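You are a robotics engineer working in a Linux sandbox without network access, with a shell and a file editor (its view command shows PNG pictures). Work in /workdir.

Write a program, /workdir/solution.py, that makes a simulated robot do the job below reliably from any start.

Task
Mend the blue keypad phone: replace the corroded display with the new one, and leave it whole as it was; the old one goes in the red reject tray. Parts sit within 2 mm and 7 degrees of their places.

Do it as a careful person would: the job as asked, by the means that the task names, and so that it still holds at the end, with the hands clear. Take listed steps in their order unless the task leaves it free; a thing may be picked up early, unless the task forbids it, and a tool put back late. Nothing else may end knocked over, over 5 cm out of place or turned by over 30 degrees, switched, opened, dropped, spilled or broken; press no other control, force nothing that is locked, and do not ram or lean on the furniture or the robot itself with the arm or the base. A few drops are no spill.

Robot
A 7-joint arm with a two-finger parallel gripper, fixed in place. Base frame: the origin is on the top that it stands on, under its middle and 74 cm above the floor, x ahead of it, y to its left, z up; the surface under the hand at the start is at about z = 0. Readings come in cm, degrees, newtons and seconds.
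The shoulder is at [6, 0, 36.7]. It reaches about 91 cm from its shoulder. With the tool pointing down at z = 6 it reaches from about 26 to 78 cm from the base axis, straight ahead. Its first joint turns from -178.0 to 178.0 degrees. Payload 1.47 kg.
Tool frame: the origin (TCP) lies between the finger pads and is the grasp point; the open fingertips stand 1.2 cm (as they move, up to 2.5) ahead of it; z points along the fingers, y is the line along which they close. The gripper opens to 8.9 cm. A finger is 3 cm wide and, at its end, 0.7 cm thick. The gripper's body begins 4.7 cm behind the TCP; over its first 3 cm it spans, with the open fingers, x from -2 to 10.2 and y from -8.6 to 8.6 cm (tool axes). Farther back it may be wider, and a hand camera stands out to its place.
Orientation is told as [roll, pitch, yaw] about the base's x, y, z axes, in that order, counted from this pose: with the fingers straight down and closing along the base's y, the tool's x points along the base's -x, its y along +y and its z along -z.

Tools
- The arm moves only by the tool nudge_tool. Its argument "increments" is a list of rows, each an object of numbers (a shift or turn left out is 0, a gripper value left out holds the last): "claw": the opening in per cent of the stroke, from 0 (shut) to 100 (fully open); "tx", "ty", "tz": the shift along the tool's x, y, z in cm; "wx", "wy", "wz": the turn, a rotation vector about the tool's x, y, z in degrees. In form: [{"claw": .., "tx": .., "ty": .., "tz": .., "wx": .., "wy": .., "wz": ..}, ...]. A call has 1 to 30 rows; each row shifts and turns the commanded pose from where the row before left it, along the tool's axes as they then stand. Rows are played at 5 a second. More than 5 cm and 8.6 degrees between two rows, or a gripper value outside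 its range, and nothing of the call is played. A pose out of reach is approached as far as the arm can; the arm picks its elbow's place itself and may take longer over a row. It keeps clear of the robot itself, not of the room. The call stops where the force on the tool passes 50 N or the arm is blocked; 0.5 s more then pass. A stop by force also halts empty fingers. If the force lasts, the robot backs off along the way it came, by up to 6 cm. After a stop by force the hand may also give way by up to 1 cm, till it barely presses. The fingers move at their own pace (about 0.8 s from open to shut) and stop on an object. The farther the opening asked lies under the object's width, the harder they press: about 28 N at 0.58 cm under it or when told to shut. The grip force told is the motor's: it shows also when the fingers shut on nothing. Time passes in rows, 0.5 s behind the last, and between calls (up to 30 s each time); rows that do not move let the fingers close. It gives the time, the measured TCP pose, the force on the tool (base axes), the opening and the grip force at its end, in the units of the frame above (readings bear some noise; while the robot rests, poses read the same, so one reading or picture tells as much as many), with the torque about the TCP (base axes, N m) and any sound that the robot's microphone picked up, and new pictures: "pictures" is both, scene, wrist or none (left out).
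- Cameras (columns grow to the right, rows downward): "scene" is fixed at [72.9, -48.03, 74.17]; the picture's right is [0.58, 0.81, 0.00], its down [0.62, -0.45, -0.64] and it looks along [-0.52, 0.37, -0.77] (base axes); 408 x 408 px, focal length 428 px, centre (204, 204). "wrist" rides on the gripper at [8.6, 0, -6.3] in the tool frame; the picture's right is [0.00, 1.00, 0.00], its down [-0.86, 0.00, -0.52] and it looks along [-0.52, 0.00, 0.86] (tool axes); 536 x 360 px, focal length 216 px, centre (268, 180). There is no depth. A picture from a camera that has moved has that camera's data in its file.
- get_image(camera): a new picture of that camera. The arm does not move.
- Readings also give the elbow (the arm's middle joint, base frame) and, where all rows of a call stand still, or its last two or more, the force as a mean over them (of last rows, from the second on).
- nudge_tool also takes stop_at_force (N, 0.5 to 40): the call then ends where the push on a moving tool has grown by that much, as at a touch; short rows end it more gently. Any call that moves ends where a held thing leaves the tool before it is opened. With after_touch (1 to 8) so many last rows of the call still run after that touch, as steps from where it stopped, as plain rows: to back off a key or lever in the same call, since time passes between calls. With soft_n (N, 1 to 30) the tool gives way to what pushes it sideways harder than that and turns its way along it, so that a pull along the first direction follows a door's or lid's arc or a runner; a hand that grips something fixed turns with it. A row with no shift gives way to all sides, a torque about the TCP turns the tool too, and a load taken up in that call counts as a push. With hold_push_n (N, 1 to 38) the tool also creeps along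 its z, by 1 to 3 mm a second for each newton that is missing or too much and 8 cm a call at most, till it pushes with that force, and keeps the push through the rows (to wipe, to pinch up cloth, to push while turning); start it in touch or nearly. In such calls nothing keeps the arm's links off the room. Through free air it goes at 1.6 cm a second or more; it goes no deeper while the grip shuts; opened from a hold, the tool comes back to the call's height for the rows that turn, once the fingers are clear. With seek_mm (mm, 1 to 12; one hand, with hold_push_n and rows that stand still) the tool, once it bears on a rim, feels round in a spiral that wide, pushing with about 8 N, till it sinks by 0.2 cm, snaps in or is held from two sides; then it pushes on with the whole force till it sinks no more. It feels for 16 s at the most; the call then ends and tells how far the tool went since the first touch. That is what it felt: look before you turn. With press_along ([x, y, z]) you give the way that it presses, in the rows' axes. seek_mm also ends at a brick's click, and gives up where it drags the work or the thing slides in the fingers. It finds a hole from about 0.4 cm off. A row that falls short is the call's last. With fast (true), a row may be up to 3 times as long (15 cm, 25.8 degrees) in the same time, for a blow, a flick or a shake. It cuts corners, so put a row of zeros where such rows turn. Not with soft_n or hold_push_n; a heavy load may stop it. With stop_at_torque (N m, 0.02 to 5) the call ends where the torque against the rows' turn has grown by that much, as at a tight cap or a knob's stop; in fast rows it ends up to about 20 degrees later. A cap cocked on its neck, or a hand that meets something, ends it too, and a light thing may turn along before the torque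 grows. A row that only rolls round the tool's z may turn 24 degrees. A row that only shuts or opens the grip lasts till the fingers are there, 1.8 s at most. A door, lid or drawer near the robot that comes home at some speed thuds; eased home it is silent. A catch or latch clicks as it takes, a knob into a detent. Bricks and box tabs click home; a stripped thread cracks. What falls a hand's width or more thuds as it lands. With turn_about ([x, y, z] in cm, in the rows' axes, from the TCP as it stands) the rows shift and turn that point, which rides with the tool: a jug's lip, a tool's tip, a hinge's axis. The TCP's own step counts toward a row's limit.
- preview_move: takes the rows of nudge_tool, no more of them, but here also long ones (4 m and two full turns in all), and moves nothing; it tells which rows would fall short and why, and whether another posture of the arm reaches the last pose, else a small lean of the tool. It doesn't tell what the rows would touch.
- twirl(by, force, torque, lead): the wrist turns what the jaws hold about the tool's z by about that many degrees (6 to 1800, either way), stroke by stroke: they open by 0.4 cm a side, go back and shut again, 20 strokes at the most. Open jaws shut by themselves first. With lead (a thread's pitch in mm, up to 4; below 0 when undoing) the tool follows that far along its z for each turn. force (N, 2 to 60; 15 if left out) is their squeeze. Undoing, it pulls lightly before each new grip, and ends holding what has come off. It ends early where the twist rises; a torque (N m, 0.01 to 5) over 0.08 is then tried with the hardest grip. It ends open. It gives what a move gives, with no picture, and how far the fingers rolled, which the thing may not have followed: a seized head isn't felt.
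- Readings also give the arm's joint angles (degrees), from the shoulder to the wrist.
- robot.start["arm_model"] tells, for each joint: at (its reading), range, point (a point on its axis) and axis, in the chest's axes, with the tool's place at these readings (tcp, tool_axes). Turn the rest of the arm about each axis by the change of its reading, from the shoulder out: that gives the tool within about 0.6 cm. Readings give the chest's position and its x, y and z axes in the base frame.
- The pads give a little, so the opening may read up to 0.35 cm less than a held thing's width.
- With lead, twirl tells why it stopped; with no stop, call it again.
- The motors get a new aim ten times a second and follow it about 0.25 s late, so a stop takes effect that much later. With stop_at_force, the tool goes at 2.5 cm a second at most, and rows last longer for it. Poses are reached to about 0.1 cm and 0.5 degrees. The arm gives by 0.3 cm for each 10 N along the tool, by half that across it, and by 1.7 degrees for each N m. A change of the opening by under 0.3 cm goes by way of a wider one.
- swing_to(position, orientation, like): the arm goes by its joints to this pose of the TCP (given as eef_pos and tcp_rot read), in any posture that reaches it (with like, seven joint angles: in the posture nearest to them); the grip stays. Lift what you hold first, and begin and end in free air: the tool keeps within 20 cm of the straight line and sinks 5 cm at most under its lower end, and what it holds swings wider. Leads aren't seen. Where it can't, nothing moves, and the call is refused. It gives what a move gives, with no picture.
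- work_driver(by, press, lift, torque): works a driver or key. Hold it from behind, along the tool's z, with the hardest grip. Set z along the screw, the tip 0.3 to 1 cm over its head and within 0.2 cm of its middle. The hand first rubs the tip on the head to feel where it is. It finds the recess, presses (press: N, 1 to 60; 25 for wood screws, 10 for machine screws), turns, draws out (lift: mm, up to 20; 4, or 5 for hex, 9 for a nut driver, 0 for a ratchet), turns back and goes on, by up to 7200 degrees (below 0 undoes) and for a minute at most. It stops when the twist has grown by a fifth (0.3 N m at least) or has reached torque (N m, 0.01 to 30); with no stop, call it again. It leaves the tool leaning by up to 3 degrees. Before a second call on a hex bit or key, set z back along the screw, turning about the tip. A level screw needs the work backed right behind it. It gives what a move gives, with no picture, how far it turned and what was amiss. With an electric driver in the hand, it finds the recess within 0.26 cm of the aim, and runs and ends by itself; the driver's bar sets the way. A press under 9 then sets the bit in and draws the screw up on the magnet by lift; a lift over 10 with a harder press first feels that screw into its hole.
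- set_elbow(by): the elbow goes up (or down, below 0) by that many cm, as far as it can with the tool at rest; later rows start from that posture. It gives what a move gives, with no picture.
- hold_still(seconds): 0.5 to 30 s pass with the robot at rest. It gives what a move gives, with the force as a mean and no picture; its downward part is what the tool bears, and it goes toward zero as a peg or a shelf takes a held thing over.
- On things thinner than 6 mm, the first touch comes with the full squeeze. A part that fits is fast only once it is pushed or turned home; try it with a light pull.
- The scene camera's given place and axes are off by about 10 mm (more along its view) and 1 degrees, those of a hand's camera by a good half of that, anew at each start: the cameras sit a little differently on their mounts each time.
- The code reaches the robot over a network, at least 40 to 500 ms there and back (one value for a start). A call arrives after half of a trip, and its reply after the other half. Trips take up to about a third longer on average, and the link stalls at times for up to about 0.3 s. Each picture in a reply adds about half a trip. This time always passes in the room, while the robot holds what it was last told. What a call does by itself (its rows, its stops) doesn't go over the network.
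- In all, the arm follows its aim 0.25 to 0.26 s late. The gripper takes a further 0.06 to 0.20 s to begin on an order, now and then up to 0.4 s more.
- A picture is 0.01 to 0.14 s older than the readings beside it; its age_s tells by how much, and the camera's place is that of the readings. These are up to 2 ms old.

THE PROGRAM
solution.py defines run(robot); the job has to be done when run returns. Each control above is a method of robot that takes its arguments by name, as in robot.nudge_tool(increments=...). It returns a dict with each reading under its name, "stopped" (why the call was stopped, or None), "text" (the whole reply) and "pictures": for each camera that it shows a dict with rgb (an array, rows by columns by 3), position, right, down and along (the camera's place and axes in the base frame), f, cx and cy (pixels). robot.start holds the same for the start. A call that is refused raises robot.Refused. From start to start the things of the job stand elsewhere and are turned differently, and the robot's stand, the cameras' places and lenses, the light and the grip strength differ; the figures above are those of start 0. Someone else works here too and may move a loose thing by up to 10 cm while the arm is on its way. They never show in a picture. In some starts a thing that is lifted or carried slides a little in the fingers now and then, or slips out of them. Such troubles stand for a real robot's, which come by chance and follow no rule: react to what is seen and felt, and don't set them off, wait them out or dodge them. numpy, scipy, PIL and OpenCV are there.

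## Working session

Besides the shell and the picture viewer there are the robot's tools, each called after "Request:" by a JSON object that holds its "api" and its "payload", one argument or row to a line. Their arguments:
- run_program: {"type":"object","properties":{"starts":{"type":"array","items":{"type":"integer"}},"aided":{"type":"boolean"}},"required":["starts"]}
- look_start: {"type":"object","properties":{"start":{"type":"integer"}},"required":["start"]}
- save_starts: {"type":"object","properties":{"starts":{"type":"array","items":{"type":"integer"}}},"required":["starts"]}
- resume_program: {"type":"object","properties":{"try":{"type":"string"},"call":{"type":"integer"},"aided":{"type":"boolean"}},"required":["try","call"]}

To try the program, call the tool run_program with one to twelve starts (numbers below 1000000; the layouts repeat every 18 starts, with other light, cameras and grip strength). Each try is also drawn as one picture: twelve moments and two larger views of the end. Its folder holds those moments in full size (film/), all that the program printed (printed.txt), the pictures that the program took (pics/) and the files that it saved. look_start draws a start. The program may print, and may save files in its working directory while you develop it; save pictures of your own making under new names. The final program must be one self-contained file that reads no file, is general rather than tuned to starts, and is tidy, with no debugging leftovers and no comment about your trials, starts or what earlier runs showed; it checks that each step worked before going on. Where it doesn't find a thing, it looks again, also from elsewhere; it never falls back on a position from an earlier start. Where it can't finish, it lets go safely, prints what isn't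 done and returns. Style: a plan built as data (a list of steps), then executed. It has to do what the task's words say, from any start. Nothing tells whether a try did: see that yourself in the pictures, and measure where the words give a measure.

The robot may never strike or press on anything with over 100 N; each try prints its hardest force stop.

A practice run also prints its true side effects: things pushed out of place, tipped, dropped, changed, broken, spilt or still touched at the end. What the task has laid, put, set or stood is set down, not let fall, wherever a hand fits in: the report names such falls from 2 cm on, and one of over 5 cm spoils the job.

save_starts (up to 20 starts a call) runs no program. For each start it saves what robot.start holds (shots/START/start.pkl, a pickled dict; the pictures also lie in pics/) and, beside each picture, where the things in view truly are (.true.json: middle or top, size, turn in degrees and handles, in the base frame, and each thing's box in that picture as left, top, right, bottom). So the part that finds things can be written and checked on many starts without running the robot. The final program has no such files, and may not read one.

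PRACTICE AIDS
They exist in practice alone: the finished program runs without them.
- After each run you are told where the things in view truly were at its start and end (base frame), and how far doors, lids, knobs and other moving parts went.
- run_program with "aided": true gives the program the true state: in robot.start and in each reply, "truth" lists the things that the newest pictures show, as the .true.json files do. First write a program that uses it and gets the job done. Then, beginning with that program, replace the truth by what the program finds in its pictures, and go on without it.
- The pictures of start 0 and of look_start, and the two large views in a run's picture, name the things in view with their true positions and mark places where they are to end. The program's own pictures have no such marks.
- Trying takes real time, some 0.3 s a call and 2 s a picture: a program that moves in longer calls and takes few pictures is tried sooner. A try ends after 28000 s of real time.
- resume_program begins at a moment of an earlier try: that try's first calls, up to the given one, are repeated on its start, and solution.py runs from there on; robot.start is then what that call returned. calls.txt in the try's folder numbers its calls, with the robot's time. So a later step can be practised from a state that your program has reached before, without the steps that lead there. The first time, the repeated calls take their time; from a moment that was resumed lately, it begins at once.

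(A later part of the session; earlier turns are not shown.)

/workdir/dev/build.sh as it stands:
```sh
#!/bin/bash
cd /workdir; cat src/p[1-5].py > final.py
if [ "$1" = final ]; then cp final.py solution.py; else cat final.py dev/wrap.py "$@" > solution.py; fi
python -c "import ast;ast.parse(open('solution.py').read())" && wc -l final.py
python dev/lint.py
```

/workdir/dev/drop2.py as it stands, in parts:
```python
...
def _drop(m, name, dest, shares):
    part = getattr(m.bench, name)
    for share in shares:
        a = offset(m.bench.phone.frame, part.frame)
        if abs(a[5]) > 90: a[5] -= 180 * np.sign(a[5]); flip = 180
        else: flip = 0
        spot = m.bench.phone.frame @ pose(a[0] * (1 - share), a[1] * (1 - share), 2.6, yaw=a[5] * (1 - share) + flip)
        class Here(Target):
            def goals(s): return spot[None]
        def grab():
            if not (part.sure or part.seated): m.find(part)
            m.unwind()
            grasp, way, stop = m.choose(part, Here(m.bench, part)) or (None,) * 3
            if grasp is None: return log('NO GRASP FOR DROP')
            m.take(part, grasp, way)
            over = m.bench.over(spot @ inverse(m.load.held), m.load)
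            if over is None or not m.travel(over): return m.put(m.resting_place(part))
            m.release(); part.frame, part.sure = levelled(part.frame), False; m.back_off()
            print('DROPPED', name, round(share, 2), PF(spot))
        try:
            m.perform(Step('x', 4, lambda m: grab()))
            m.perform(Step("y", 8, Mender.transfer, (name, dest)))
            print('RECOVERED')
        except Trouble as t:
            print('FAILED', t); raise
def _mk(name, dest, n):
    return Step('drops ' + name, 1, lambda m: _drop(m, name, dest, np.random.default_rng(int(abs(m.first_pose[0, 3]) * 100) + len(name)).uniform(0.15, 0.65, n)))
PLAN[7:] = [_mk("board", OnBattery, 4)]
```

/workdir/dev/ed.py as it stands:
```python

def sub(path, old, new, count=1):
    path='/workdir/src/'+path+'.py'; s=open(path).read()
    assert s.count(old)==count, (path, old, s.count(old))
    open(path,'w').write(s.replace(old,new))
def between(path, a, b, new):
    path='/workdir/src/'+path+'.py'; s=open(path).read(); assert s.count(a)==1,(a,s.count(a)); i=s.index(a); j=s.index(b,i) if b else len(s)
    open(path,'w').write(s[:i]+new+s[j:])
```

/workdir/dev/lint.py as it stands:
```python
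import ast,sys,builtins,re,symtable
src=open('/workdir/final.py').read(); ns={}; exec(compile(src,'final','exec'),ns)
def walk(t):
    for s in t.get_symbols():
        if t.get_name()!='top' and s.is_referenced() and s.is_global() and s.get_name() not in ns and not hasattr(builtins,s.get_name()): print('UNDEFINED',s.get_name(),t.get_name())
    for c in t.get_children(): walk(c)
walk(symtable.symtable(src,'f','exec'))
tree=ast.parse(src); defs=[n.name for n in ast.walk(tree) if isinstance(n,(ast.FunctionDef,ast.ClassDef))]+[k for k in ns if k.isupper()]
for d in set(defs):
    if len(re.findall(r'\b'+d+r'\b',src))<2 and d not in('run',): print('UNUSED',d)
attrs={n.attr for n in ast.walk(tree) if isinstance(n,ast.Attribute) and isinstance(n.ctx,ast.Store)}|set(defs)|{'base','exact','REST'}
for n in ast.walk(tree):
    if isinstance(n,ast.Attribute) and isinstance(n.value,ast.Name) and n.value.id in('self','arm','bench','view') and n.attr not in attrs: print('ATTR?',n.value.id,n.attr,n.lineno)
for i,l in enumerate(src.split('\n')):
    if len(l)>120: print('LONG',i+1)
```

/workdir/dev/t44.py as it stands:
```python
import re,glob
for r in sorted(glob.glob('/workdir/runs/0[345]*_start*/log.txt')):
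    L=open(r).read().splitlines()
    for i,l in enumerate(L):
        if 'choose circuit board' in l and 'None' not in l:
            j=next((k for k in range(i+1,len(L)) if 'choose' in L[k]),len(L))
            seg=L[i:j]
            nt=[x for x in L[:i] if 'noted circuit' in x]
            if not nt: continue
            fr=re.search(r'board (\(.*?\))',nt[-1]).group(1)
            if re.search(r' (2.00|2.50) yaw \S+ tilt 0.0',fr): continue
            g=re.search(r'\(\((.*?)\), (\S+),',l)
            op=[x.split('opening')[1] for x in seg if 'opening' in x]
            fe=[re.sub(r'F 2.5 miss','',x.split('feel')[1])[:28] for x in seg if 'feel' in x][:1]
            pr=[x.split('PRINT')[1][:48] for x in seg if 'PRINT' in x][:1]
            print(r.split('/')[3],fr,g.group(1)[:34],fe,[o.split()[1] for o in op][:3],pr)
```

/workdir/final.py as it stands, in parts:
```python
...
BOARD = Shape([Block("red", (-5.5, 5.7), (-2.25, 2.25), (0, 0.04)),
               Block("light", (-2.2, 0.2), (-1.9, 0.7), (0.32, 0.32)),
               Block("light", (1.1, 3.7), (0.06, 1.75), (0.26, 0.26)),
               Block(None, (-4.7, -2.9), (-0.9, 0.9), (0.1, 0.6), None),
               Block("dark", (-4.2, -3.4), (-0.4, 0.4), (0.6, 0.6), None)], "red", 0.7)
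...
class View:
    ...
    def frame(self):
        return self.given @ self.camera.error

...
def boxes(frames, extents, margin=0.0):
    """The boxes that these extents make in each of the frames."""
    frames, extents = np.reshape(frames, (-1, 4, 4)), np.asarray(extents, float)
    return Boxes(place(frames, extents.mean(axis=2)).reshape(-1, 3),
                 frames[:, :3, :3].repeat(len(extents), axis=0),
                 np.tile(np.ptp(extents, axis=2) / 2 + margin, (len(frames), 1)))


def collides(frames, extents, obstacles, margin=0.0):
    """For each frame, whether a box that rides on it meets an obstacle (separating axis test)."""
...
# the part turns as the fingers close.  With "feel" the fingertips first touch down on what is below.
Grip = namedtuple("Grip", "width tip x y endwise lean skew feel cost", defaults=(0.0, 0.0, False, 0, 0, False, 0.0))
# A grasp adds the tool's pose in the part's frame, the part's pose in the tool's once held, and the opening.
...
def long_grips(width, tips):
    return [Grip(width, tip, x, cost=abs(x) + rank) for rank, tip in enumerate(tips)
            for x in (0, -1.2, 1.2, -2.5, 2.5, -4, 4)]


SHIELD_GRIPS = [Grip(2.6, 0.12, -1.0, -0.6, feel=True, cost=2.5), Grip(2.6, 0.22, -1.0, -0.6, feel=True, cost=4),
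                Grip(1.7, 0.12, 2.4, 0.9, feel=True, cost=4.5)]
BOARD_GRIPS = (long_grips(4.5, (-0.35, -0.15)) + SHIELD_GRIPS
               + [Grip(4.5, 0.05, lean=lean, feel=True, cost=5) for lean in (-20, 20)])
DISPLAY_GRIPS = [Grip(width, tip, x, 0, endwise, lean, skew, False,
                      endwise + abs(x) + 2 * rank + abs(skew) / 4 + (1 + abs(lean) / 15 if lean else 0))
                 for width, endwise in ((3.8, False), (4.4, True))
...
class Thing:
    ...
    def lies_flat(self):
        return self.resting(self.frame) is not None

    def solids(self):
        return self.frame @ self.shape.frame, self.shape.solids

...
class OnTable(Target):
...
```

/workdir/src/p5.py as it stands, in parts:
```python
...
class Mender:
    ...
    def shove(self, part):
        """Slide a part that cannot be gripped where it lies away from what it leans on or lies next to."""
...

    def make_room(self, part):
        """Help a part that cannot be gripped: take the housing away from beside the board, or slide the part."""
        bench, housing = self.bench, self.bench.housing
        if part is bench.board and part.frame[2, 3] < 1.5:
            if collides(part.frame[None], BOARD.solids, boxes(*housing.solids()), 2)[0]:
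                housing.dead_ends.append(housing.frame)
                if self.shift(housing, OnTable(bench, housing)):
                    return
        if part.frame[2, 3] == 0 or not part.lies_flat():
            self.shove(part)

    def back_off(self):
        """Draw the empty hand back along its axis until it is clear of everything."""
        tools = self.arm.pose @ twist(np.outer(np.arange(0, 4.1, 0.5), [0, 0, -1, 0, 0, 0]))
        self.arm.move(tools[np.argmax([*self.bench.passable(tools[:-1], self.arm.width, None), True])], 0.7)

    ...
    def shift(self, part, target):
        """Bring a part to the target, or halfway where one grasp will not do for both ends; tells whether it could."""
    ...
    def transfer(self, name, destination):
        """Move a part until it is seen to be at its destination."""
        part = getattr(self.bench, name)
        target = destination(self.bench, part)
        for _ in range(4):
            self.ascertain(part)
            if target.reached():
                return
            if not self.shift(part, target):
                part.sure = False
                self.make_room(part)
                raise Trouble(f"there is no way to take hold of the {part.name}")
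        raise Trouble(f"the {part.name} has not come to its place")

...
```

```bash
cd /workdir/dev; sed -i "s#runs/0\[345\]\*_start\*#runs/%s_start*#; s#log.txt')):#log.txt'%sys.argv[1])):#; s/^import re,glob/import re,glob,sys/" t44.py; python t44.py 058 | sed 's/Trying again: the//; s/, False, 0, 0//; s/058_start//' | cut -c1-170; grep -n "EVENT" ../runs/058_start2/log.txt | head; grep -n -B12 -A3 "50" ../runs/058_start2/log.txt | grep -B12 -A3 "EVENT.*force" | cut -c1-200 | head -40
```

```text
1 (1.21 -7.34 0.73 yaw 0.1 tilt 19.5) 2.6, 0.12, -1.0, -0.6 [' True  [-0.02  0.05  0.01] N'] ['2.58'] [' RECOVERED']
1 (0.98 -6.97 0.44 yaw 1.4 tilt 11.4) 1.7, 0.12, 2.4, 0.9,  [' True  [-0.02 -0.11  0.03] N'] [] ['  fingers did not close on the ']
1 (0.88 -6.92 0.48 yaw 0.7 tilt 10.9) 1.7, 0.12, 2.4, 0.9,  [' True  [0.04 0.04 0.05] None'] [] ['  fingers did not close on the ']
1 (0.89 -6.85 0.48 yaw 0.5 tilt 11.6) 1.7, 0.12, 2.4, 0.9,  [' True  [-0.   -0.03  0.05] N'] [] ['  fingers did not close on the ']
1 (0.88 -6.82 0.48 yaw 0.2 tilt 12.0) 1.7, 0.12, 2.4, 0.9,  [' True  [-0.    0.05  0.03] N'] [] ['  fingers did not close on the ']
1 (0.86 -6.78 0.48 yaw 0.0 tilt 11.8) 1.7, 0.12, 2.4, 0.9,  [' True  [0.11 0.   0.02] None'] [] ['  fingers did not close on the ']
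1 (0.83 -6.68 0.47 yaw -0.1 tilt 12.2) 1.7, 0.12, 2.4, 0.9,  [' True  [-0.02 -0.04  0.02] N'] [] ['  fingers did not close on the ']
1 (0.82 -6.66 0.48 yaw -0.1 tilt 12.5) 1.7, 0.12, 2.4, 0.9,  [' True  [-0.05 -0.02  0.04] N'] [] ['  fingers did not close on the ']
1 (0.80 -6.66 0.49 yaw -0.1 tilt 12.7) 1.7, 0.12, 2.4, 0.9,  [' True  [ 0.05 -0.03  0.04] N'] [] [' FAILED the fingers did not close on the circuit']
11 (1.31 -7.18 0.77 yaw -0.3 tilt 18.3) 2.6, 0.22, -1.0, -0.6 [' True  [-0.   -0.01 -0.1 ] N'] ['2.6'] ['  part slipped out of the finge']
11 (-3.97 -7.27 0.00 yaw -0.2 tilt 0.0) 2.6, 0.12, -1.0, -0.6 [' True  [ 0.09  0.02 -0.03] N'] ['2.58'] [' RECOVERED']
11 (-2.60 -7.64 0.00 yaw -0.6 tilt 0.0) 2.6, 0.12, -1.0, -0.6 [' True  [-0.02  0.03 -0.06] N'] ['2.6'] [' RECOVERED']
11 (-3.63 -10.19 0.00 yaw -2.2 tilt 0.0) 1.7, 0.12, 2.4, 0.9,  [' True  [0.05 0.14 0.05] None'] [] ['  fingers did not close on the ']
11 (-3.59 -9.88 0.00 yaw -1.7 tilt 0.0) 1.7, 0.12, 2.4, 0.9,  [' True  [-0.03 -0.    0.06] N'] [] ['  fingers did not close on the ']
11 (-3.56 -9.80 0.00 yaw -1.6 tilt 0.0) 1.7, 0.12, 2.4, 0.9,  [' True  [0.01 0.01 0.04] None'] [] ['  fingers did not close on the ']
11 (-3.57 -9.77 0.00 yaw -1.6 tilt 0.0) 1.7, 0.12, 2.4, 0.9,  [' True  [ 0.01 -0.09  0.07] N'] [] ['  fingers did not close on the ']
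11 (-3.48 -9.96 0.00 yaw -2.8 tilt 0.0) 1.7, 0.12, 2.4, 0.9,  [' True  [-0.03  0.04  0.06] N'] [] ['  fingers did not close on the ']
11 (-3.41 -9.79 0.00 yaw -2.5 tilt 0.0) 1.7, 0.12, 2.4, 0.9,  [' True  [0.1  0.   0.06] None'] [] ['  fingers did not close on the ']
11 (-3.36 -9.72 0.00 yaw -2.4 tilt 0.0) 1.7, 0.12, 2.4, 0.9,  [' True  [ 0.06 -0.01  0.05] N'] [] ['  fingers did not close on the ']
11 (-3.31 -9.62 0.00 yaw -2.4 tilt 0.0) 1.7, 0.12, 2.4, 0.9,  [' True  [ 0.02 -0.01  0.08] N'] [] [' FAILED the fingers did not close on the circuit']
2 (-1.21 -5.24 0.77 yaw 3.6 tilt 16.9) 2.6, 0.12, -1.0, -0.6 [' True  [-0.06  0.04 -0.01] N'] ['2.6'] [' RECOVERED']
2 (-1.45 -7.14 1.18 yaw 7.2 tilt 6.5) 1.7, 0.12, 2.4, 0.9,  [' True  [-0.06  0.05 -0.01] N'] ['1.59'] []
2 (-1.46 -7.26 1.19 yaw 6.1 tilt 6.7) 1.7, 0.12, 2.4, 0.9,  [' True  [-0.03 -0.01 -0.03] N'] [] ['  fingers did not close on the ']
2 (-1.46 -7.21 1.22 yaw 5.4 tilt 6.3) 1.7, 0.12, 2.4, 0.9,  [' True  [-0.07  0.19  0.  ] N'] ['0.77'] ['  fingers did not close on the ']
2 (-1.40 -7.50 1.21 yaw 5.4 tilt 6.0) 1.7, 0.12, 2.4, 0.9,  [' True  [-0.03 -0.04  0.04] N'] [] ['  fingers did not close on the ']
2 (-1.36 -7.79 1.21 yaw 6.1 tilt 6.3) 1.7, 0.12, 2.4, 0.9,  [' True  [ 0.07 -0.12  0.  ] N'] [] ['  fingers did not close on the ']
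2 (-1.53 -7.63 0.00 yaw 1.8 tilt 0.0) 2.6, 0.12, -1.0, -0.6 [' True  [ 0.07  0.06 -0.05] N'] ['2.6'] [' RECOVERED']
2 (-3.42 -9.94 0.75 yaw -0.3 tilt 19.0) 2.6, 0.12, -1.0, -0.6 [' True  [-0.05  0.02 -0.05] N'] ['2.58'] [' RECOVERED']
2 (-2.43 -8.15 0.00 yaw -1.7 tilt 0.0) 2.6, 0.12, -1.0, -0.6 [' True  [-0.21  0.02 -0.03] N'] ['2.57'] ['  part slipped out of the finge']
2 (-2.41 -8.13 0.00 yaw -2.5 tilt 0.0) 2.6, 0.12, -1.0, -0.6 [' True  [-0.02  0.04 -0.02] N'] ['2.62'] [' RECOVERED']
3 (-0.58 -5.74 0.60 yaw 0.1 tilt 15.8) 2.6, 0.22, -1.0, -0.6 [' True  [ 0.05 -0.15  0.39] N'] [] ['  fingers did not get down besi']
3 (-0.57 -5.72 0.59 yaw 0.1 tilt 15.8) 2.6, 0.22, -1.0, -0.6 [' True  [-0.04 -0.09  0.34] N'] [] ['  fingers did not get down besi']
3 (-0.58 -5.74 0.63 yaw 0.1 tilt 16.0) 2.6, 0.22, -1.0, -0.6 [' True  [ 0.09 -0.1   0.41] N'] [] ['  fingers did not get down besi']
3 (-0.58 -5.73 0.60 yaw 0.1 tilt 15.7) 2.6, 0.22, -1.0, -0.6 [' True  [-0.06 -0.12  0.41] N'] [] ['  fingers did not get down besi']
3 (-0.58 -5.72 0.62 yaw 0.1 tilt 15.7) 2.6, 0.22, -1.0, -0.6 [' True  [ 0.05 -0.13  0.4 ] N'] [] ['  fingers did not get down besi']
3 (-0.57 -5.73 0.60 yaw 0.1 tilt 15.8) 2.6, 0.22, -1.0, -0.6 [' True  [ 0.09 -0.17  0.41] N'] [] ['  fingers did not get down besi']
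3 (-0.57 -5.74 0.59 yaw 0.1 tilt 15.7) 2.6, 0.22, -1.0, -0.6 [' True  [ 0.   -0.04  0.34] N'] [] [' FAILED the fingers did not get down beside the ']
4 (-2.16 -5.75 0.66 yaw 5.8 tilt 13.3) 2.6, 0.12, -1.0, -0.6 [' True  [-0.01  0.08 -0.07] N'] ['2.94'] [' RECOVERED']
4 (-3.57 -8.53 0.00 yaw 0.8 tilt 0.0) 2.6, 0.12, -1.0, -0.6 [' True  [ 0.06 -0.05 -0.01] N'] ['2.61'] ['  part slipped out of the finge']
4 (-3.46 -8.58 0.00 yaw 0.9 tilt 0.0) 2.6, 0.12, -1.0, -0.6 [' True  [ 0.06  0.03 -0.04] N'] ['2.6'] [' RECOVERED']
4 (-5.84 -4.19 1.57 yaw 146.5 tilt 17.3) 2.6, 0.22, -1.0, -0.6 [' True  [-0.03 -0.08 -0.01] N'] [] ['  fingers did not close on the ']
4 (-5.87 -4.27 1.53 yaw 146.2 tilt 16.7) 2.6, 0.22, -1.0, -0.6 [' True  [ 0.01  0.02 -0.02] N'] [] ['  fingers did not close on the ']
4 (-5.92 -4.29 1.51 yaw 146.3 tilt 16.6) 2.6, 0.22, -1.0, -0.6 [' True  [-0.05  0.02 -0.12] N'] [] ['  fingers did not close on the ']
4 (-5.87 -4.24 1.56 yaw 147.7 tilt 17.1) 2.6, 0.22, -1.0, -0.6 [' True  [-0.07 -0.04 -0.03] N'] [] ['  fingers did not close on the ']
4 (-5.91 -4.34 1.54 yaw 147.6 tilt 16.7) 2.6, 0.22, -1.0, -0.6 [' True  [ 0.02  0.07 -0.06] N'] [] ['  fingers did not close on the ']
4 (-5.90 -4.31 1.53 yaw 147.6 tilt 16.7) 2.6, 0.22, -1.0, -0.6 [' True  [ 0.05 -0.02 -0.03] N'] [] ['  fingers did not close on the ']
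4 (-5.91 -4.30 1.53 yaw 147.4 tilt 16.7) 2.6, 0.22, -1.0, -0.6 [' True  [-0.09 -0.03 -0.09] N'] [] ['  fingers did not close on the ']
4 (-5.68 -4.59 1.40 yaw 154.1 tilt 17.5) 2.6, 0.12, -1.0, -0.6 [' True  [ 0.02 -0.11 -0.  ] N'] ['2.6'] [' FAILED the part slipped out of the fingers']
6 (-0.84 -6.01 0.56 yaw -0.7 tilt 14.7) 2.6, 0.22, -1.0, -0.6 [' True  [ 0.06 -0.02 -0.1 ] N'] ['2.62'] [' RECOVERED']
6 (-1.59 -7.69 0.00 yaw -4.0 tilt 0.0) 2.6, 0.22, -1.0, -0.6 [' True  [-0.03  0.02  0.44] N'] [] ['  fingers did not get down besi']
6 (-1.60 -7.69 0.00 yaw -4.1 tilt 0.0) 2.6, 0.22, -1.0, -0.6 [' True  [ 0.08 -0.03  0.42] N'] [] ['  fingers did not get down besi']
6 (-1.58 -7.70 0.00 yaw -4.0 tilt 0.0) 2.6, 0.22, -1.0, -0.6 [' True  [0.06 0.   0.42] None'] [] ['  fingers did not get down besi']
6 (-1.59 -7.70 0.00 yaw -4.1 tilt 0.0) 2.6, 0.22, -1.0, -0.6 [' True  [0.12 0.01 0.43] None'] [] ['  fingers did not get down besi']
6 (-1.60 -7.70 0.00 yaw -4.1 tilt 0.0) 2.6, 0.22, -1.0, -0.6 [' True  [-0.03 -0.04  0.44] N'] [] ['  fingers did not get down besi']
6 (-1.60 -7.69 0.00 yaw -4.1 tilt 0.0) 2.6, 0.22, -1.0, -0.6 [' True  [0.01 0.   0.43] None'] [] ['  fingers did not get down besi']
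6 (-1.60 -7.70 0.00 yaw -4.0 tilt 0.0) 2.6, 0.22, -1.0, -0.6 [' True  [ 0.09 -0.03  0.44] N'] [] ['  fingers did not get down besi']
6 (-1.60 -7.69 0.00 yaw -4.1 tilt 0.0) 2.6, 0.22, -1.0, -0.6 [' True  [0.04 0.05 0.42] None'] [] [' FAILED the fingers did not get down beside the ']
8 (0.14 -7.15 0.81 yaw -0.1 tilt 19.5) 2.6, 0.12, -1.0, -0.6 [' True  [ 0.   -0.    0.07] N'] ['2.64'] ['  part slipped out of the finge']
9 (1.16 -7.18 0.80 yaw -0.1 tilt 18.0) 2.6, 0.12, -1.0, -0.6 [' True  [-0.05 -0.02  0.02] N'] [] ['  fingers did not close on the ']
9 (1.18 -7.28 0.00 yaw -0.1 tilt 0.0) 2.6, 0.12, -1.0, -0.6 [' True  [-0.06 -0.03 -0.04] N'] ['2.62'] [' RECOVERED']
9 (-4.97 -9.38 0.00 yaw 3.8 tilt 0.0) 1.7, 0.12, 2.4, 0.9,  [' True  [0.12 0.01 0.06] None'] [] ['  fingers did not close on the ']
9 (-5.06 -9.42 0.00 yaw 4.6 tilt 0.0) 1.7, 0.12, 2.4, 0.9,  [' True  [-0.02 -0.01  0.08] N'] [] ['  fingers did not close on the ']
9 (-5.08 -9.41 0.00 yaw 4.5 tilt 0.0) 1.7, 0.12, 2.4, 0.9,  [' True  [-0.01  0.08  0.04] N'] [] ['  fingers did not close on the ']
9 (-5.15 -9.37 0.00 yaw 4.7 tilt 0.0) 1.7, 0.12, 2.4, 0.9,  [' True  [-0.01 -0.03  0.07] N'] [] ['  fingers did not close on the ']
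9 (-5.23 -9.45 0.00 yaw 4.7 tilt 0.0) 1.7, 0.12, 2.4, 0.9,  [' True  [-0.04 -0.08  0.05] N'] [] ['  fingers did not close on the ']
9 (-5.26 -9.89 0.00 yaw 3.6 tilt 0.0) 1.7, 0.12, 2.4, 0.9,  [' True  [0.09 0.07 0.05] None'] [] ['  fingers did not close on the ']
9 (-5.31 -9.89 0.00 yaw 3.6 tilt 0.0) 1.7, 0.12, 2.4, 0.9,  [' True  [0.03 0.08 0.04] None'] [] ['  fingers did not close on the ']
9 (-5.36 -9.78 0.00 yaw 3.8 tilt 0.0) 1.7, 0.12, 2.4, 0.9,  [' True  [-0.08 -0.14  0.07] N'] [] [' FAILED the fingers did not close on the circuit']
78:[   87 c 50 cpu  27]       EVENT None ['heard: pop']
97:[  114 c 66 cpu  30]       EVENT None ['heard: pop']
215:[  262 c161 cpu  52]       EVENT stopped in row 1: the force on the tool passed its limit at 50 N (the readings are from after the stop); the commanded pose is now the measured one []
539:[  594 c365 cpu 113]       EVENT stopped in row 9: the held thing left the tool; the commanded pose is now the measured one []
203:[  243 c152 cpu  50]     track red circuit board 2 q 1.09 (-1.45 -7.14 1.18 yaw 7.2 tilt 6.5) from (-1.45 -7.14 1.18 yaw 7.2 tilt 6.5) TRUE (-1.32 -7.14 0.80 yaw 7.2 tilt 7)
204:[  243 c152 cpu  50]     track red circuit board 2 q 1.09 (-1.45 -7.14 1.18 yaw 7.2 tilt 6.5) from (-1.45 -7.14 1.18 yaw 7.2 tilt 6.5) TRUE (-1.32 -7.14 0.80 yaw 7.2 tilt 7)
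205-[  243 c152 cpu  51]     track red circuit board 2 q 0.74 (-1.19 -7.36 0.08 yaw 7.2 tilt 0.1) from (-1.45 -7.14 0.00 yaw 7.2 tilt 0.0) TRUE (-1.32 -7.14 0.80 yaw 7.2 tilt 7)
206-[  243 c152 cpu  51]     track red circuit board 2 q 0.87 (-1.64 -6.91 1.90 yaw 7.4 tilt 0.2) from (-1.45 -7.14 2.00 yaw 7.2 tilt 0.0) TRUE (-1.32 -7.14 0.80 yaw 7.2 tilt 7)
207:[  243 c152 cpu  51]     track red circuit board 2 q 0.71 (-1.90 -6.76 2.45 yaw 7.4 tilt 0.1) from (-1.45 -7.14 2.50 yaw 7.2 tilt 0.0) TRUE (-1.32 -7.14 0.80 yaw 7.2 tilt 7)
208-[  243 c152 cpu  51]     noted circuit board (-1.45 -7.14 1.18 yaw 7.2 tilt 6.5) TRUE (-1.32 -7.14 0.80 yaw 7.2 tilt 7)
209:[  250 c153 cpu  52]   choose circuit board OnBattery ((1.7, 0.12, 2.4, 0.9, False, 0, 0, True, 4.5), 2.7, 'psi 30', 'OnBattery')
210-[  256 c157 cpu  52]       joints [-72.   2.   9. 173.  40.   9. -64.]
211-[  256 c158 cpu  52]       picture wrist 
212-[  256 c158 cpu  52]     track red circuit board 1 q 1.08 (-1.45 -7.14 1.20 yaw 7.2 tilt 6.4) from (-1.45 -7.14 1.18 yaw 7.2 tilt 6.5) TRUE (-1.32 -7.14 0.80 yaw 7.2 tilt 7)
213-[  256 c158 cpu  52]     noted circuit board (-1.45 -7.14 1.20 yaw 7.2 tilt 6.4) TRUE (-1.32 -7.14 0.80 yaw 7.2 tilt 7)
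214-[  261 c160 cpu  52]     feel True F 2.5 miss [-0.06  0.05 -0.01] None
215:[  262 c161 cpu  52]       EVENT stopped in row 1: the force on the tool passed its limit at 50 N (the readings are from after the stop); the commanded pose is now the measured one []
216-[  262 c161 cpu  52]     opening 1.1 1.59
217-[  266 c164 cpu  52]       joints [-53.   9.  15. 174.  52.  -3. -44.]
218-[  266 c164 cpu  52]   carried to (-2.74 -12.17 2.00 yaw -0.5 tilt 0.0) at (-2.69 -12.14 3.18 yaw -0.8 tilt 0.2)
```

```bash
cd /workdir/dev; python t44.py 058 | grep -c "1.7, 0.12"; cat > /tmp/e.py <<'E'
from ed import *
between('p4','SHIELD_GRIPS = [','DISPLAY_GRIPS = [','''BOARD_GRIPS = (long_grips(4.5, (-0.35, -0.15))
               + [Grip(2.6, tip, -1.0, -0.6, feel=True, cost=cost) for tip, cost in ((0.12, 2.5), (0.22, 4))]
               + [Grip(4.5, 0.05, lean=lean, feel=True, cost=5) for lean in (-20, 20)])
''')
sub('p4','''    def solids(self):
''','''    def may_slide(self):
        return self.frame[2, 3] == 0 or not self.lies_flat()

    def solids(self):
''')
between('p5','    def make_room(self, part):','    def back_off(self):','''    def make_room(self, part):
        """Help a part that cannot be gripped: take the housing away from beside the board, or slide the part."""
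        housing = self.bench.housing
        part.failed_tools.clear()
        if part is self.bench.board and part.frame[2, 3] < 1.5:
            if collides(part.frame, BOARD.solids, boxes(*housing.solids()), 2)[0]:
                housing.dead_ends.append(housing.frame)
                if self.shift(housing, OnTable(self.bench, housing)):
                    return
        self.shove(part)

''')
sub('p5','''            if not self.shift(part, target):
                part.sure = False
                self.make_room(part)
''','''            stubborn = part.may_slide() and len(part.failed_tools) > 2
            if stubborn or not self.shift(part, target):
                part.sure = False
                if part.may_slide():
                    self.make_room(part)
''')
E
PYTHONPATH=. python /tmp/e.py; sed -i 's/Step("y", 8,/Step("y", 12,/; s/uniform(0.15, 0.65, n)/uniform(0.2, 0.7, n)/; s/OnBattery, 4)/OnBattery, 3)/' drop2.py; ./build.sh dev/drop2.py
```

```text
29
1683 final.py
```

Request:
{"api": "run_program", "payload": {
  "starts": [1,5,7,9,10,13,16,17],
  "aided": true
}}

```text
start 1: the program ran to its end; ended at 445 s after 331 calls; force stops 0; side effects: none; picture: runs/059_start1/film.png
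truly, at the start (base frame, cm): new display middle [6.0, -16.9, 1.6], turned 163.0 degrees; grey inner housing middle [17.7, -24.7, 2.7], turned 135.0 degrees; blue battery cover middle [17.7, -24.7, 3.7], turned 135.0 degrees; tray top [33.6, -44.7, 0.4], turned 114.0 degrees
truly, at the end (base frame, cm): keypad middle [15.8, -22.9, 2.2], turned 135.0 degrees; new display middle [6.0, -16.9, 1.6], turned 163.0 degrees; red circuit board middle [22.6, -19.6, 1.4], turned 141.0 degrees; round speaker middle [25.5, -22.0, 1.6], turned 136.0 degrees; purple keypad-phone battery middle [25.9, -15.9, 1.7], turned 135.0 degrees; phone fascia middle [17.7, -24.7, 2.2], turned 135.0 degrees; grey inner housing middle [27.2, -17.2, 0.9], turned 135.0 degrees; blue battery cover middle [37.8, -30.0, 0.4], turned 135.0 degrees; corroded display middle [19.8, -26.9, 2.2], turned 135.0 degrees; tray top [33.6, -44.7, 0.4], turned 114.0 degrees; small parts board middle [6.0, -16.9, 0.7], turned 163.0 degrees; red reject tray middle [33.6, -44.7, 1.0], turned 114.0 degrees; leaflet middle [1.9, -40.6, 13.3], turned 135.0 degrees
Done: find the phone.
Done: measure the phone and the room around it.
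Done: find the new display.
Done: find the reject tray.
Done: take off the battery cover.
Done: take out the inner housing with the battery.
Done: lift out the circuit board.
DROPPED board 0.38 (0.18 -7.47 2.60 yaw 0.3 tilt 0.0)
Trying again: there is no way to take hold of the circuit board.
Trying again: there is no way to take hold of the circuit board.
Trying again: there is no way to take hold of the circuit board.
Trying again: there is no way to take hold of the circuit board.
Trying again: there is no way to take hold of the circuit board.
Trying again: there is no way to take hold of the circuit board.
Trying again: there is no way to take hold of the circuit board.
Trying again: there is no way to take hold of the circuit board.
Trying again: there is no way to take hold of the circuit board.
Trying again: there is no way to take hold of the circuit board.
Trying again: there is no way to take hold of the circuit board.
FAILED there is no way to take hold of the circuit board
Stopped: there is no way to take hold of the circuit board.
Not done: drops board.

start 5: the program ran to its end; ended at 1198 s after 627 calls; force stops 2, the hardest at 50 N; side effects: none; picture: runs/059_start5/film.png
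truly, at the start (base frame, cm): new display middle [-5.2, -16.7, 1.6], turned 108.0 degrees; phone fascia middle [10.6, -24.7, 2.2], turned 135.0 degrees; grey inner housing middle [10.6, -24.7, 2.7], turned 135.0 degrees; blue battery cover middle [10.6, -24.7, 3.7], turned 135.0 degrees; tray top [26.2, -40.6, 0.4], turned 173.0 degrees; leaflet middle [-3.4, -41.3, 13.3], turned 136.0 degrees; red reject tray middle [26.2, -40.6, 1.0], turned 173.0 degrees
truly, at the end (base frame, cm): keypad middle [8.8, -22.9, 2.2], turned 135.0 degrees; new display middle [-5.3, -16.7, 1.6], turned 110.0 degrees; red circuit board middle [-23.5, -11.7, 2.2], turned 134.0 degrees; round speaker middle [22.5, -21.3, 0.3], turned 178.0 degrees; phone fascia middle [10.6, -24.7, 2.2], turned 135.0 degrees; grey inner housing middle [-22.4, -13.0, 0.9], turned 135.0 degrees; blue battery cover middle [35.0, -30.4, 0.4], turned 135.0 degrees; corroded display middle [12.7, -26.9, 2.2], turned 135.0 degrees; tray top [26.2, -40.6, 0.4], turned 173.0 degrees; small parts board middle [-5.3, -16.8, 0.7], turned 108.0 degrees; leaflet middle [-3.4, -41.3, 13.3], turned 136.0 degrees
Done: find the phone.
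Done: measure the phone and the room around it.
Done: find the new display.
Done: find the reject tray.
Done: take off the battery cover.
Done: take out the inner housing with the battery.
Done: lift out the circuit board.
DROPPED board 0.64 (-0.99 -4.33 2.60 yaw -0.2 tilt 0.0)
Trying again: there is no way to take hold of the circuit board.
Trying again: the fingers did not close on the circuit board.
Trying again: the part slipped out of the fingers.
RECOVERED
DROPPED board 0.32 (-1.71 -9.28 2.60 yaw -0.5 tilt 0.0)
Trying again: the part slipped out of the fingers.
Trying again: there is no way to take hold of the circuit board.
Trying again: the part slipped out of the fingers.
Trying again: the fingers did not close on the circuit board.
Trying again: the fingers did not get down beside the circuit board.
Trying again: there is no way to take hold of the circuit board.
Trying again: the part slipped out of the fingers.
Trying again: the part slipped out of the fingers.
RECOVERED
DROPPED board 0.7 (10.10 4.56 2.60 yaw -0.4 tilt 0.0)
Trying again: the fingers did not close on the circuit board.
Trying again: the part is no longer between the fingers.
RECOVERED
Done: drops board.

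start 7: the program ran to its end; ended at 492 s after 328 calls; force stops 0; side effects: none; picture: runs/059_start7/film.png
truly, at the start (base frame, cm): new display middle [-2.7, -19.6, 1.6], turned 163.0 degrees; phone fascia middle [10.6, -24.7, 2.2], turned 135.0 degrees; grey inner housing middle [10.6, -24.7, 2.7], turned 135.0 degrees; blue battery cover middle [10.6, -24.7, 3.7], turned 135.0 degrees; tray top [27.5, -44.9, 0.4], turned 123.0 degrees; leaflet middle [0.2, -44.7, 13.3], turned 135.0 degrees; red reject tray middle [27.5, -44.9, 1.0], turned 123.0 degrees; small parts board middle [-2.7, -19.6, 0.7], turned 163.0 degrees
truly, at the end (base frame, cm): keypad middle [8.8, -22.9, 2.2], turned 135.0 degrees; new display middle [-2.7, -19.6, 1.6], turned 163.0 degrees; red circuit board middle [24.1, -17.2, 2.2], turned 135.0 degrees; round speaker middle [26.9, -20.0, 2.4], turned 133.0 degrees; phone fascia middle [10.6, -24.7, 2.2], turned 135.0 degrees; grey inner housing middle [25.4, -18.3, 0.9], turned 135.0 degrees; blue battery cover middle [33.8, -33.3, 0.4], turned 135.0 degrees; corroded display middle [12.7, -26.9, 2.2], turned 135.0 degrees; tray top [27.5, -44.9, 0.4], turned 123.0 degrees; red reject tray middle [27.5, -44.9, 1.0], turned 123.0 degrees; small parts board middle [-2.7, -19.6, 0.7], turned 163.0 degrees; leaflet middle [0.2, -44.7, 13.3], turned 135.0 degrees
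Done: find the phone.
Done: measure the phone and the room around it.
Done: find the new display.
Done: find the reject tray.
Done: take off the battery cover.
Done: take out the inner housing with the battery.
Done: lift out the circuit board.
DROPPED board 0.56 (-1.81 -5.27 2.60 yaw -0.3 tilt 0.0)
Trying again: there is no way to take hold of the circuit board.
RECOVERED
DROPPED board 0.46 (-2.26 -7.36 2.60 yaw 0.2 tilt 0.0)
Trying again: the fingers did not get down beside the circuit board.
RECOVERED
DROPPED board 0.41 (-2.41 -8.00 2.60 yaw -0.0 tilt 0.0)
Trying again: there is no way to take hold of the circuit board.
RECOVERED
Done: drops board.

start 9: the program ran to its end; ended at 947 s after 523 calls; force stops 0; side effects: none; picture: runs/059_start9/film.png
truly, at the start (base frame, cm): new display middle [24.3, -4.7, 1.6], turned -125.0 degrees; phone fascia middle [24.7, 17.7, 2.2], turned -135.0 degrees; grey inner housing middle [24.7, 17.7, 2.7], turned -135.0 degrees; blue battery cover middle [24.7, 17.7, 3.7], turned -135.0 degrees; tray top [34.0, 34.5, 0.4], turned -135.0 degrees; red reject tray middle [34.0, 34.5, 1.0], turned -135.0 degrees
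truly, at the end (base frame, cm): keypad middle [22.9, 15.8, 2.2], turned -135.0 degrees; new display middle [25.1, -5.9, 1.6], turned -133.0 degrees; red circuit board middle [19.0, 21.7, 0.6], turned -134.0 degrees; round speaker middle [21.7, 24.5, 0.8], turned -135.0 degrees; purple keypad-phone battery middle [22.5, -15.2, 1.7], turned -150.0 degrees; phone fascia middle [24.7, 17.7, 2.2], turned -135.0 degrees; grey inner housing middle [24.0, -14.3, 0.9], turned -150.0 degrees; blue battery cover middle [40.5, 27.3, 0.4], turned -135.0 degrees; corroded display middle [26.9, 19.8, 2.2], turned -135.0 degrees; tray top [34.0, 34.5, 0.4], turned -135.0 degrees; red reject tray middle [34.0, 34.5, 1.0], turned -135.0 degrees; leaflet middle [48.8, 11.6, 13.3], turned -134.0 degrees; small parts board middle [24.5, -5.1, 0.7], turned -125.0 degrees
Done: find the phone.
Done: measure the phone and the room around it.
Done: find the new display.
Done: find the reject tray.
Done: take off the battery cover.
Done: take out the inner housing with the battery.
Done: lift out the circuit board.
DROPPED board 0.42 (1.14 -7.02 2.60 yaw 0.3 tilt 0.0)
Trying again: the inner housing could not be set down.
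Trying again: there is no way to take hold of the circuit board.
Trying again: there is no way to take hold of the circuit board.
Trying again: there is no way to take hold of the circuit board.
Trying again: there is no way to take hold of the circuit board.
Trying again: there is no way to take hold of the circuit board.
Trying again: there is no way to take hold of the circuit board.
Trying again: there is no way to take hold of the circuit board.
Trying again: there is no way to take hold of the circuit board.
Trying again: there is no way to take hold of the circuit board.
Trying again: there is no way to take hold of the circuit board.
FAILED there is no way to take hold of the circuit board
Stopped: there is no way to take hold of the circuit board.
Not done: drops board.

start 10: the program ran to its end; ended at 595 s after 375 calls; force stops 0; side effects: none; picture: runs/059_start10/film.png
truly, at the start (base frame, cm): new display middle [18.1, 2.0, 1.6], turned -104.0 degrees; grey inner housing middle [24.7, 17.7, 2.7], turned -135.0 degrees; blue battery cover middle [24.7, 17.7, 3.7], turned -135.0 degrees; tray top [37.7, 37.7, 0.4], turned -112.0 degrees; leaflet middle [40.6, 1.9, 13.3], turned -135.0 degrees; small parts board middle [18.1, 2.0, 0.7], turned -104.0 degrees; red reject tray middle [37.7, 37.7, 1.0], turned -112.0 degrees
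truly, at the end (base frame, cm): keypad middle [22.9, 15.9, 2.2], turned -135.0 degrees; new display middle [18.1, 2.0, 1.6], turned -104.0 degrees; red circuit board middle [18.7, 22.3, 0.9], turned -134.0 degrees; round speaker middle [21.5, 25.0, 1.1], turned -133.0 degrees; purple keypad-phone battery middle [15.1, 25.2, 1.7], turned -134.0 degrees; phone fascia middle [24.7, 17.7, 2.2], turned -135.0 degrees; grey inner housing middle [16.3, 26.5, 0.9], turned -134.0 degrees; blue battery cover middle [40.7, 25.4, 0.4], turned -134.0 degrees; corroded display middle [26.9, 19.8, 2.2], turned -135.0 degrees; tray top [37.7, 37.7, 0.4], turned -112.0 degrees; red reject tray middle [37.7, 37.7, 1.0], turned -112.0 degrees; small parts board middle [18.1, 2.0, 0.7], turned -104.0 degrees; leaflet middle [40.6, 1.9, 13.3], turned -135.0 degrees
Done: find the phone.
Done: measure the phone and the room around it.
Done: find the new display.
Done: find the reject tray.
Done: take off the battery cover.
Trying again: the part slipped out of the fingers.
Done: take out the inner housing with the battery.
Done: lift out the circuit board.
Trying again: the part slipped out of the fingers.
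DROPPED board 0.36 (1.12 -7.47 2.60 yaw -0.4 tilt 0.0)
Trying again: the part slipped out of the fingers.
Trying again: there is no way to take hold of the circuit board.
Trying again: there is no way to take hold of the circuit board.
Trying again: there is no way to take hold of the circuit board.
Trying again: there is no way to take hold of the circuit board.
Trying again: there is no way to take hold of the circuit board.
Trying again: there is no way to take hold of the circuit board.
Trying again: there is no way to take hold of the circuit board.
Trying again: there is no way to take hold of the circuit board.
Trying again: there is no way to take hold of the circuit board.
Trying again: there is no way to take hold of the circuit board.
FAILED there is no way to take hold of the circuit board
Stopped: there is no way to take hold of the circuit board.
Not done: drops board.

start 13: the program ran to its end; ended at 431 s after 319 calls; force stops 0; side effects: none; picture: runs/059_start13/film.png
truly, at the start (base frame, cm): new display middle [4.8, -19.1, 1.6], turned 122.0 degrees; phone fascia middle [17.7, -24.7, 2.2], turned 135.0 degrees; grey inner housing middle [17.7, -24.7, 2.7], turned 135.0 degrees; blue battery cover middle [17.7, -24.7, 3.7], turned 135.0 degrees; tray top [32.3, -38.6, 0.4], turned 136.0 degrees; leaflet middle [5.8, -43.6, 13.3], turned 134.0 degrees; small parts board middle [4.8, -19.1, 0.7], turned 122.0 degrees
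truly, at the end (base frame, cm): keypad middle [15.8, -22.9, 2.2], turned 135.0 degrees; new display middle [4.8, -19.1, 1.6], turned 122.0 degrees; red circuit board middle [20.9, -20.5, 1.1], turned 135.0 degrees; round speaker middle [23.7, -23.1, 1.3], turned 135.0 degrees; purple keypad-phone battery middle [26.0, -13.9, 1.7], turned 135.0 degrees; phone fascia middle [17.7, -24.7, 2.2], turned 135.0 degrees; grey inner housing middle [27.3, -15.2, 0.9], turned 135.0 degrees; blue battery cover middle [37.9, -27.9, 0.4], turned 135.0 degrees; corroded display middle [19.8, -26.9, 2.2], turned 135.0 degrees; tray top [32.3, -38.6, 0.4], turned 136.0 degrees; leaflet middle [5.8, -43.6, 13.3], turned 134.0 degrees; red reject tray middle [32.3, -38.6, 1.0], turned 136.0 degrees; small parts board middle [4.8, -19.1, 0.7], turned 122.0 degrees
Done: find the phone.
Done: measure the phone and the room around it.
Done: find the new display.
Done: find the reject tray.
Done: take off the battery cover.
Done: take out the inner housing with the battery.
Done: lift out the circuit board.
DROPPED board 0.6 (0.75 -4.77 2.60 yaw -0.1 tilt 0.0)
Trying again: there is no way to take hold of the circuit board.
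Trying again: there is no way to take hold of the circuit board.
Trying again: there is no way to take hold of the circuit board.
Trying again: there is no way to take hold of the circuit board.
Trying again: there is no way to take hold of the circuit board.
Trying again: there is no way to take hold of the circuit board.
Trying again: there is no way to take hold of the circuit board.
Trying again: there is no way to take hold of the circuit board.
Trying again: there is no way to take hold of the circuit board.
Trying again: there is no way to take hold of the circuit board.
Trying again: there is no way to take hold of the circuit board.
FAILED there is no way to take hold of the circuit board
Stopped: there is no way to take hold of the circuit board.
Not done: drops board.

start 16: the program ran to its end; ended at 476 s after 365 calls; force stops 0; side effects: none; picture: runs/059_start16/film.png
truly, at the start (base frame, cm): new display middle [56.5, 7.8, 1.6], turned -32.0 degrees; phone fascia middle [35.0, 10.0, 2.2], turned 0.0 degrees; grey inner housing middle [35.0, 10.0, 2.7], turned 0.0 degrees; blue battery cover middle [35.0, 10.0, 3.7], turned 0.0 degrees; tray top [16.5, 14.2, 0.4], turned 15.0 degrees; leaflet middle [35.0, 32.4, 13.3], turned 0.0 degrees; small parts board middle [56.5, 7.8, 0.7], turned -32.0 degrees; red reject tray middle [16.5, 14.2, 1.0], turned 15.0 degrees
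truly, at the end (base frame, cm): keypad middle [37.6, 10.0, 2.2], turned 0.0 degrees; new display middle [56.5, 7.8, 1.6], turned -32.0 degrees; red circuit board middle [29.5, -5.1, 2.2], turned 1.0 degrees; round speaker middle [29.4, 0.6, 0.3], turned -8.0 degrees; phone fascia middle [35.0, 10.0, 2.2], turned 0.0 degrees; grey inner housing middle [27.4, -5.1, 0.9], turned 0.0 degrees; blue battery cover middle [51.3, -3.5, 0.4], turned 0.0 degrees; corroded display middle [32.0, 10.0, 2.2], turned 0.0 degrees; tray top [16.5, 14.2, 0.4], turned 15.0 degrees; red reject tray middle [16.5, 14.2, 1.0], turned 15.0 degrees; small parts board middle [56.5, 7.8, 0.7], turned -32.0 degrees; leaflet middle [35.0, 32.4, 13.3], turned 0.0 degrees
Done: find the phone.
Done: measure the phone and the room around it.
Done: find the new display.
Done: find the reject tray.
Done: take off the battery cover.
Done: take out the inner housing with the battery.
Done: lift out the circuit board.
DROPPED board 0.64 (0.68 -4.25 2.60 yaw -0.0 tilt 0.0)
Trying again: there is no way to take hold of the circuit board.
Trying again: the fingers did not close on the circuit board.
Trying again: the fingers did not close on the circuit board.
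Trying again: the fingers did not close on the circuit board.
Trying again: there is no way to take hold of the circuit board.
RECOVERED
DROPPED board 0.31 (-3.94 -10.34 2.60 yaw -0.0 tilt 0.0)
RECOVERED
DROPPED board 0.66 (-2.02 -5.17 2.60 yaw 0.2 tilt 0.0)
RECOVERED
Done: drops board.

start 17: the program ran to its end; ended at 471 s after 333 calls; force stops 0; side effects: none; picture: runs/059_start17/film.png
truly, at the start (base frame, cm): new display middle [16.7, -5.6, 1.6], turned -141.0 degrees; phone fascia middle [30.0, -5.0, 2.2], turned 180.0 degrees; grey inner housing middle [30.0, -5.0, 2.7], turned 180.0 degrees; blue battery cover middle [30.0, -5.0, 3.7], turned 180.0 degrees; tray top [52.8, 1.4, 0.4], turned -145.0 degrees; leaflet middle [29.9, -27.0, 13.3], turned 179.0 degrees; small parts board middle [16.6, -5.6, 0.7], turned -141.0 degrees
truly, at the end (base frame, cm): keypad middle [27.4, -5.0, 2.2], turned 180.0 degrees; new display middle [16.7, -5.6, 1.6], turned -141.0 degrees; red circuit board middle [37.1, 10.1, 2.2], turned -180.0 degrees; round speaker middle [41.0, 10.1, 2.4], turned -179.0 degrees; phone fascia middle [30.0, -5.0, 2.2], turned 180.0 degrees; grey inner housing middle [39.1, 10.0, 0.9], turned 180.0 degrees; blue battery cover middle [48.0, -11.0, 0.4], turned -180.0 degrees; corroded display middle [33.0, -5.0, 2.2], turned 180.0 degrees; tray top [52.8, 1.4, 0.4], turned -145.0 degrees; red reject tray middle [52.8, 1.4, 1.0], turned -145.0 degrees; small parts board middle [16.6, -5.6, 0.7], turned -141.0 degrees; leaflet middle [29.9, -27.0, 13.3], turned 179.0 degrees
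Done: find the phone.
Done: measure the phone and the room around it.
Done: find the new display.
Done: find the reject tray.
Done: take off the battery cover.
Done: take out the inner housing with the battery.
Done: lift out the circuit board.
DROPPED board 0.2 (0.21 -9.64 2.60 yaw -0.0 tilt 0.0)
Trying again: the fingers did not close on the circuit board.
Trying again: there is no way to take hold of the circuit board.
RECOVERED
DROPPED board 0.56 (-3.08 -6.50 2.60 yaw -0.0 tilt 0.0)
Trying again: the part slipped out of the fingers.
RECOVERED
DROPPED board 0.45 (-3.92 -8.24 2.60 yaw -0.2 tilt 0.0)
RECOVERED
Done: drops board.
```

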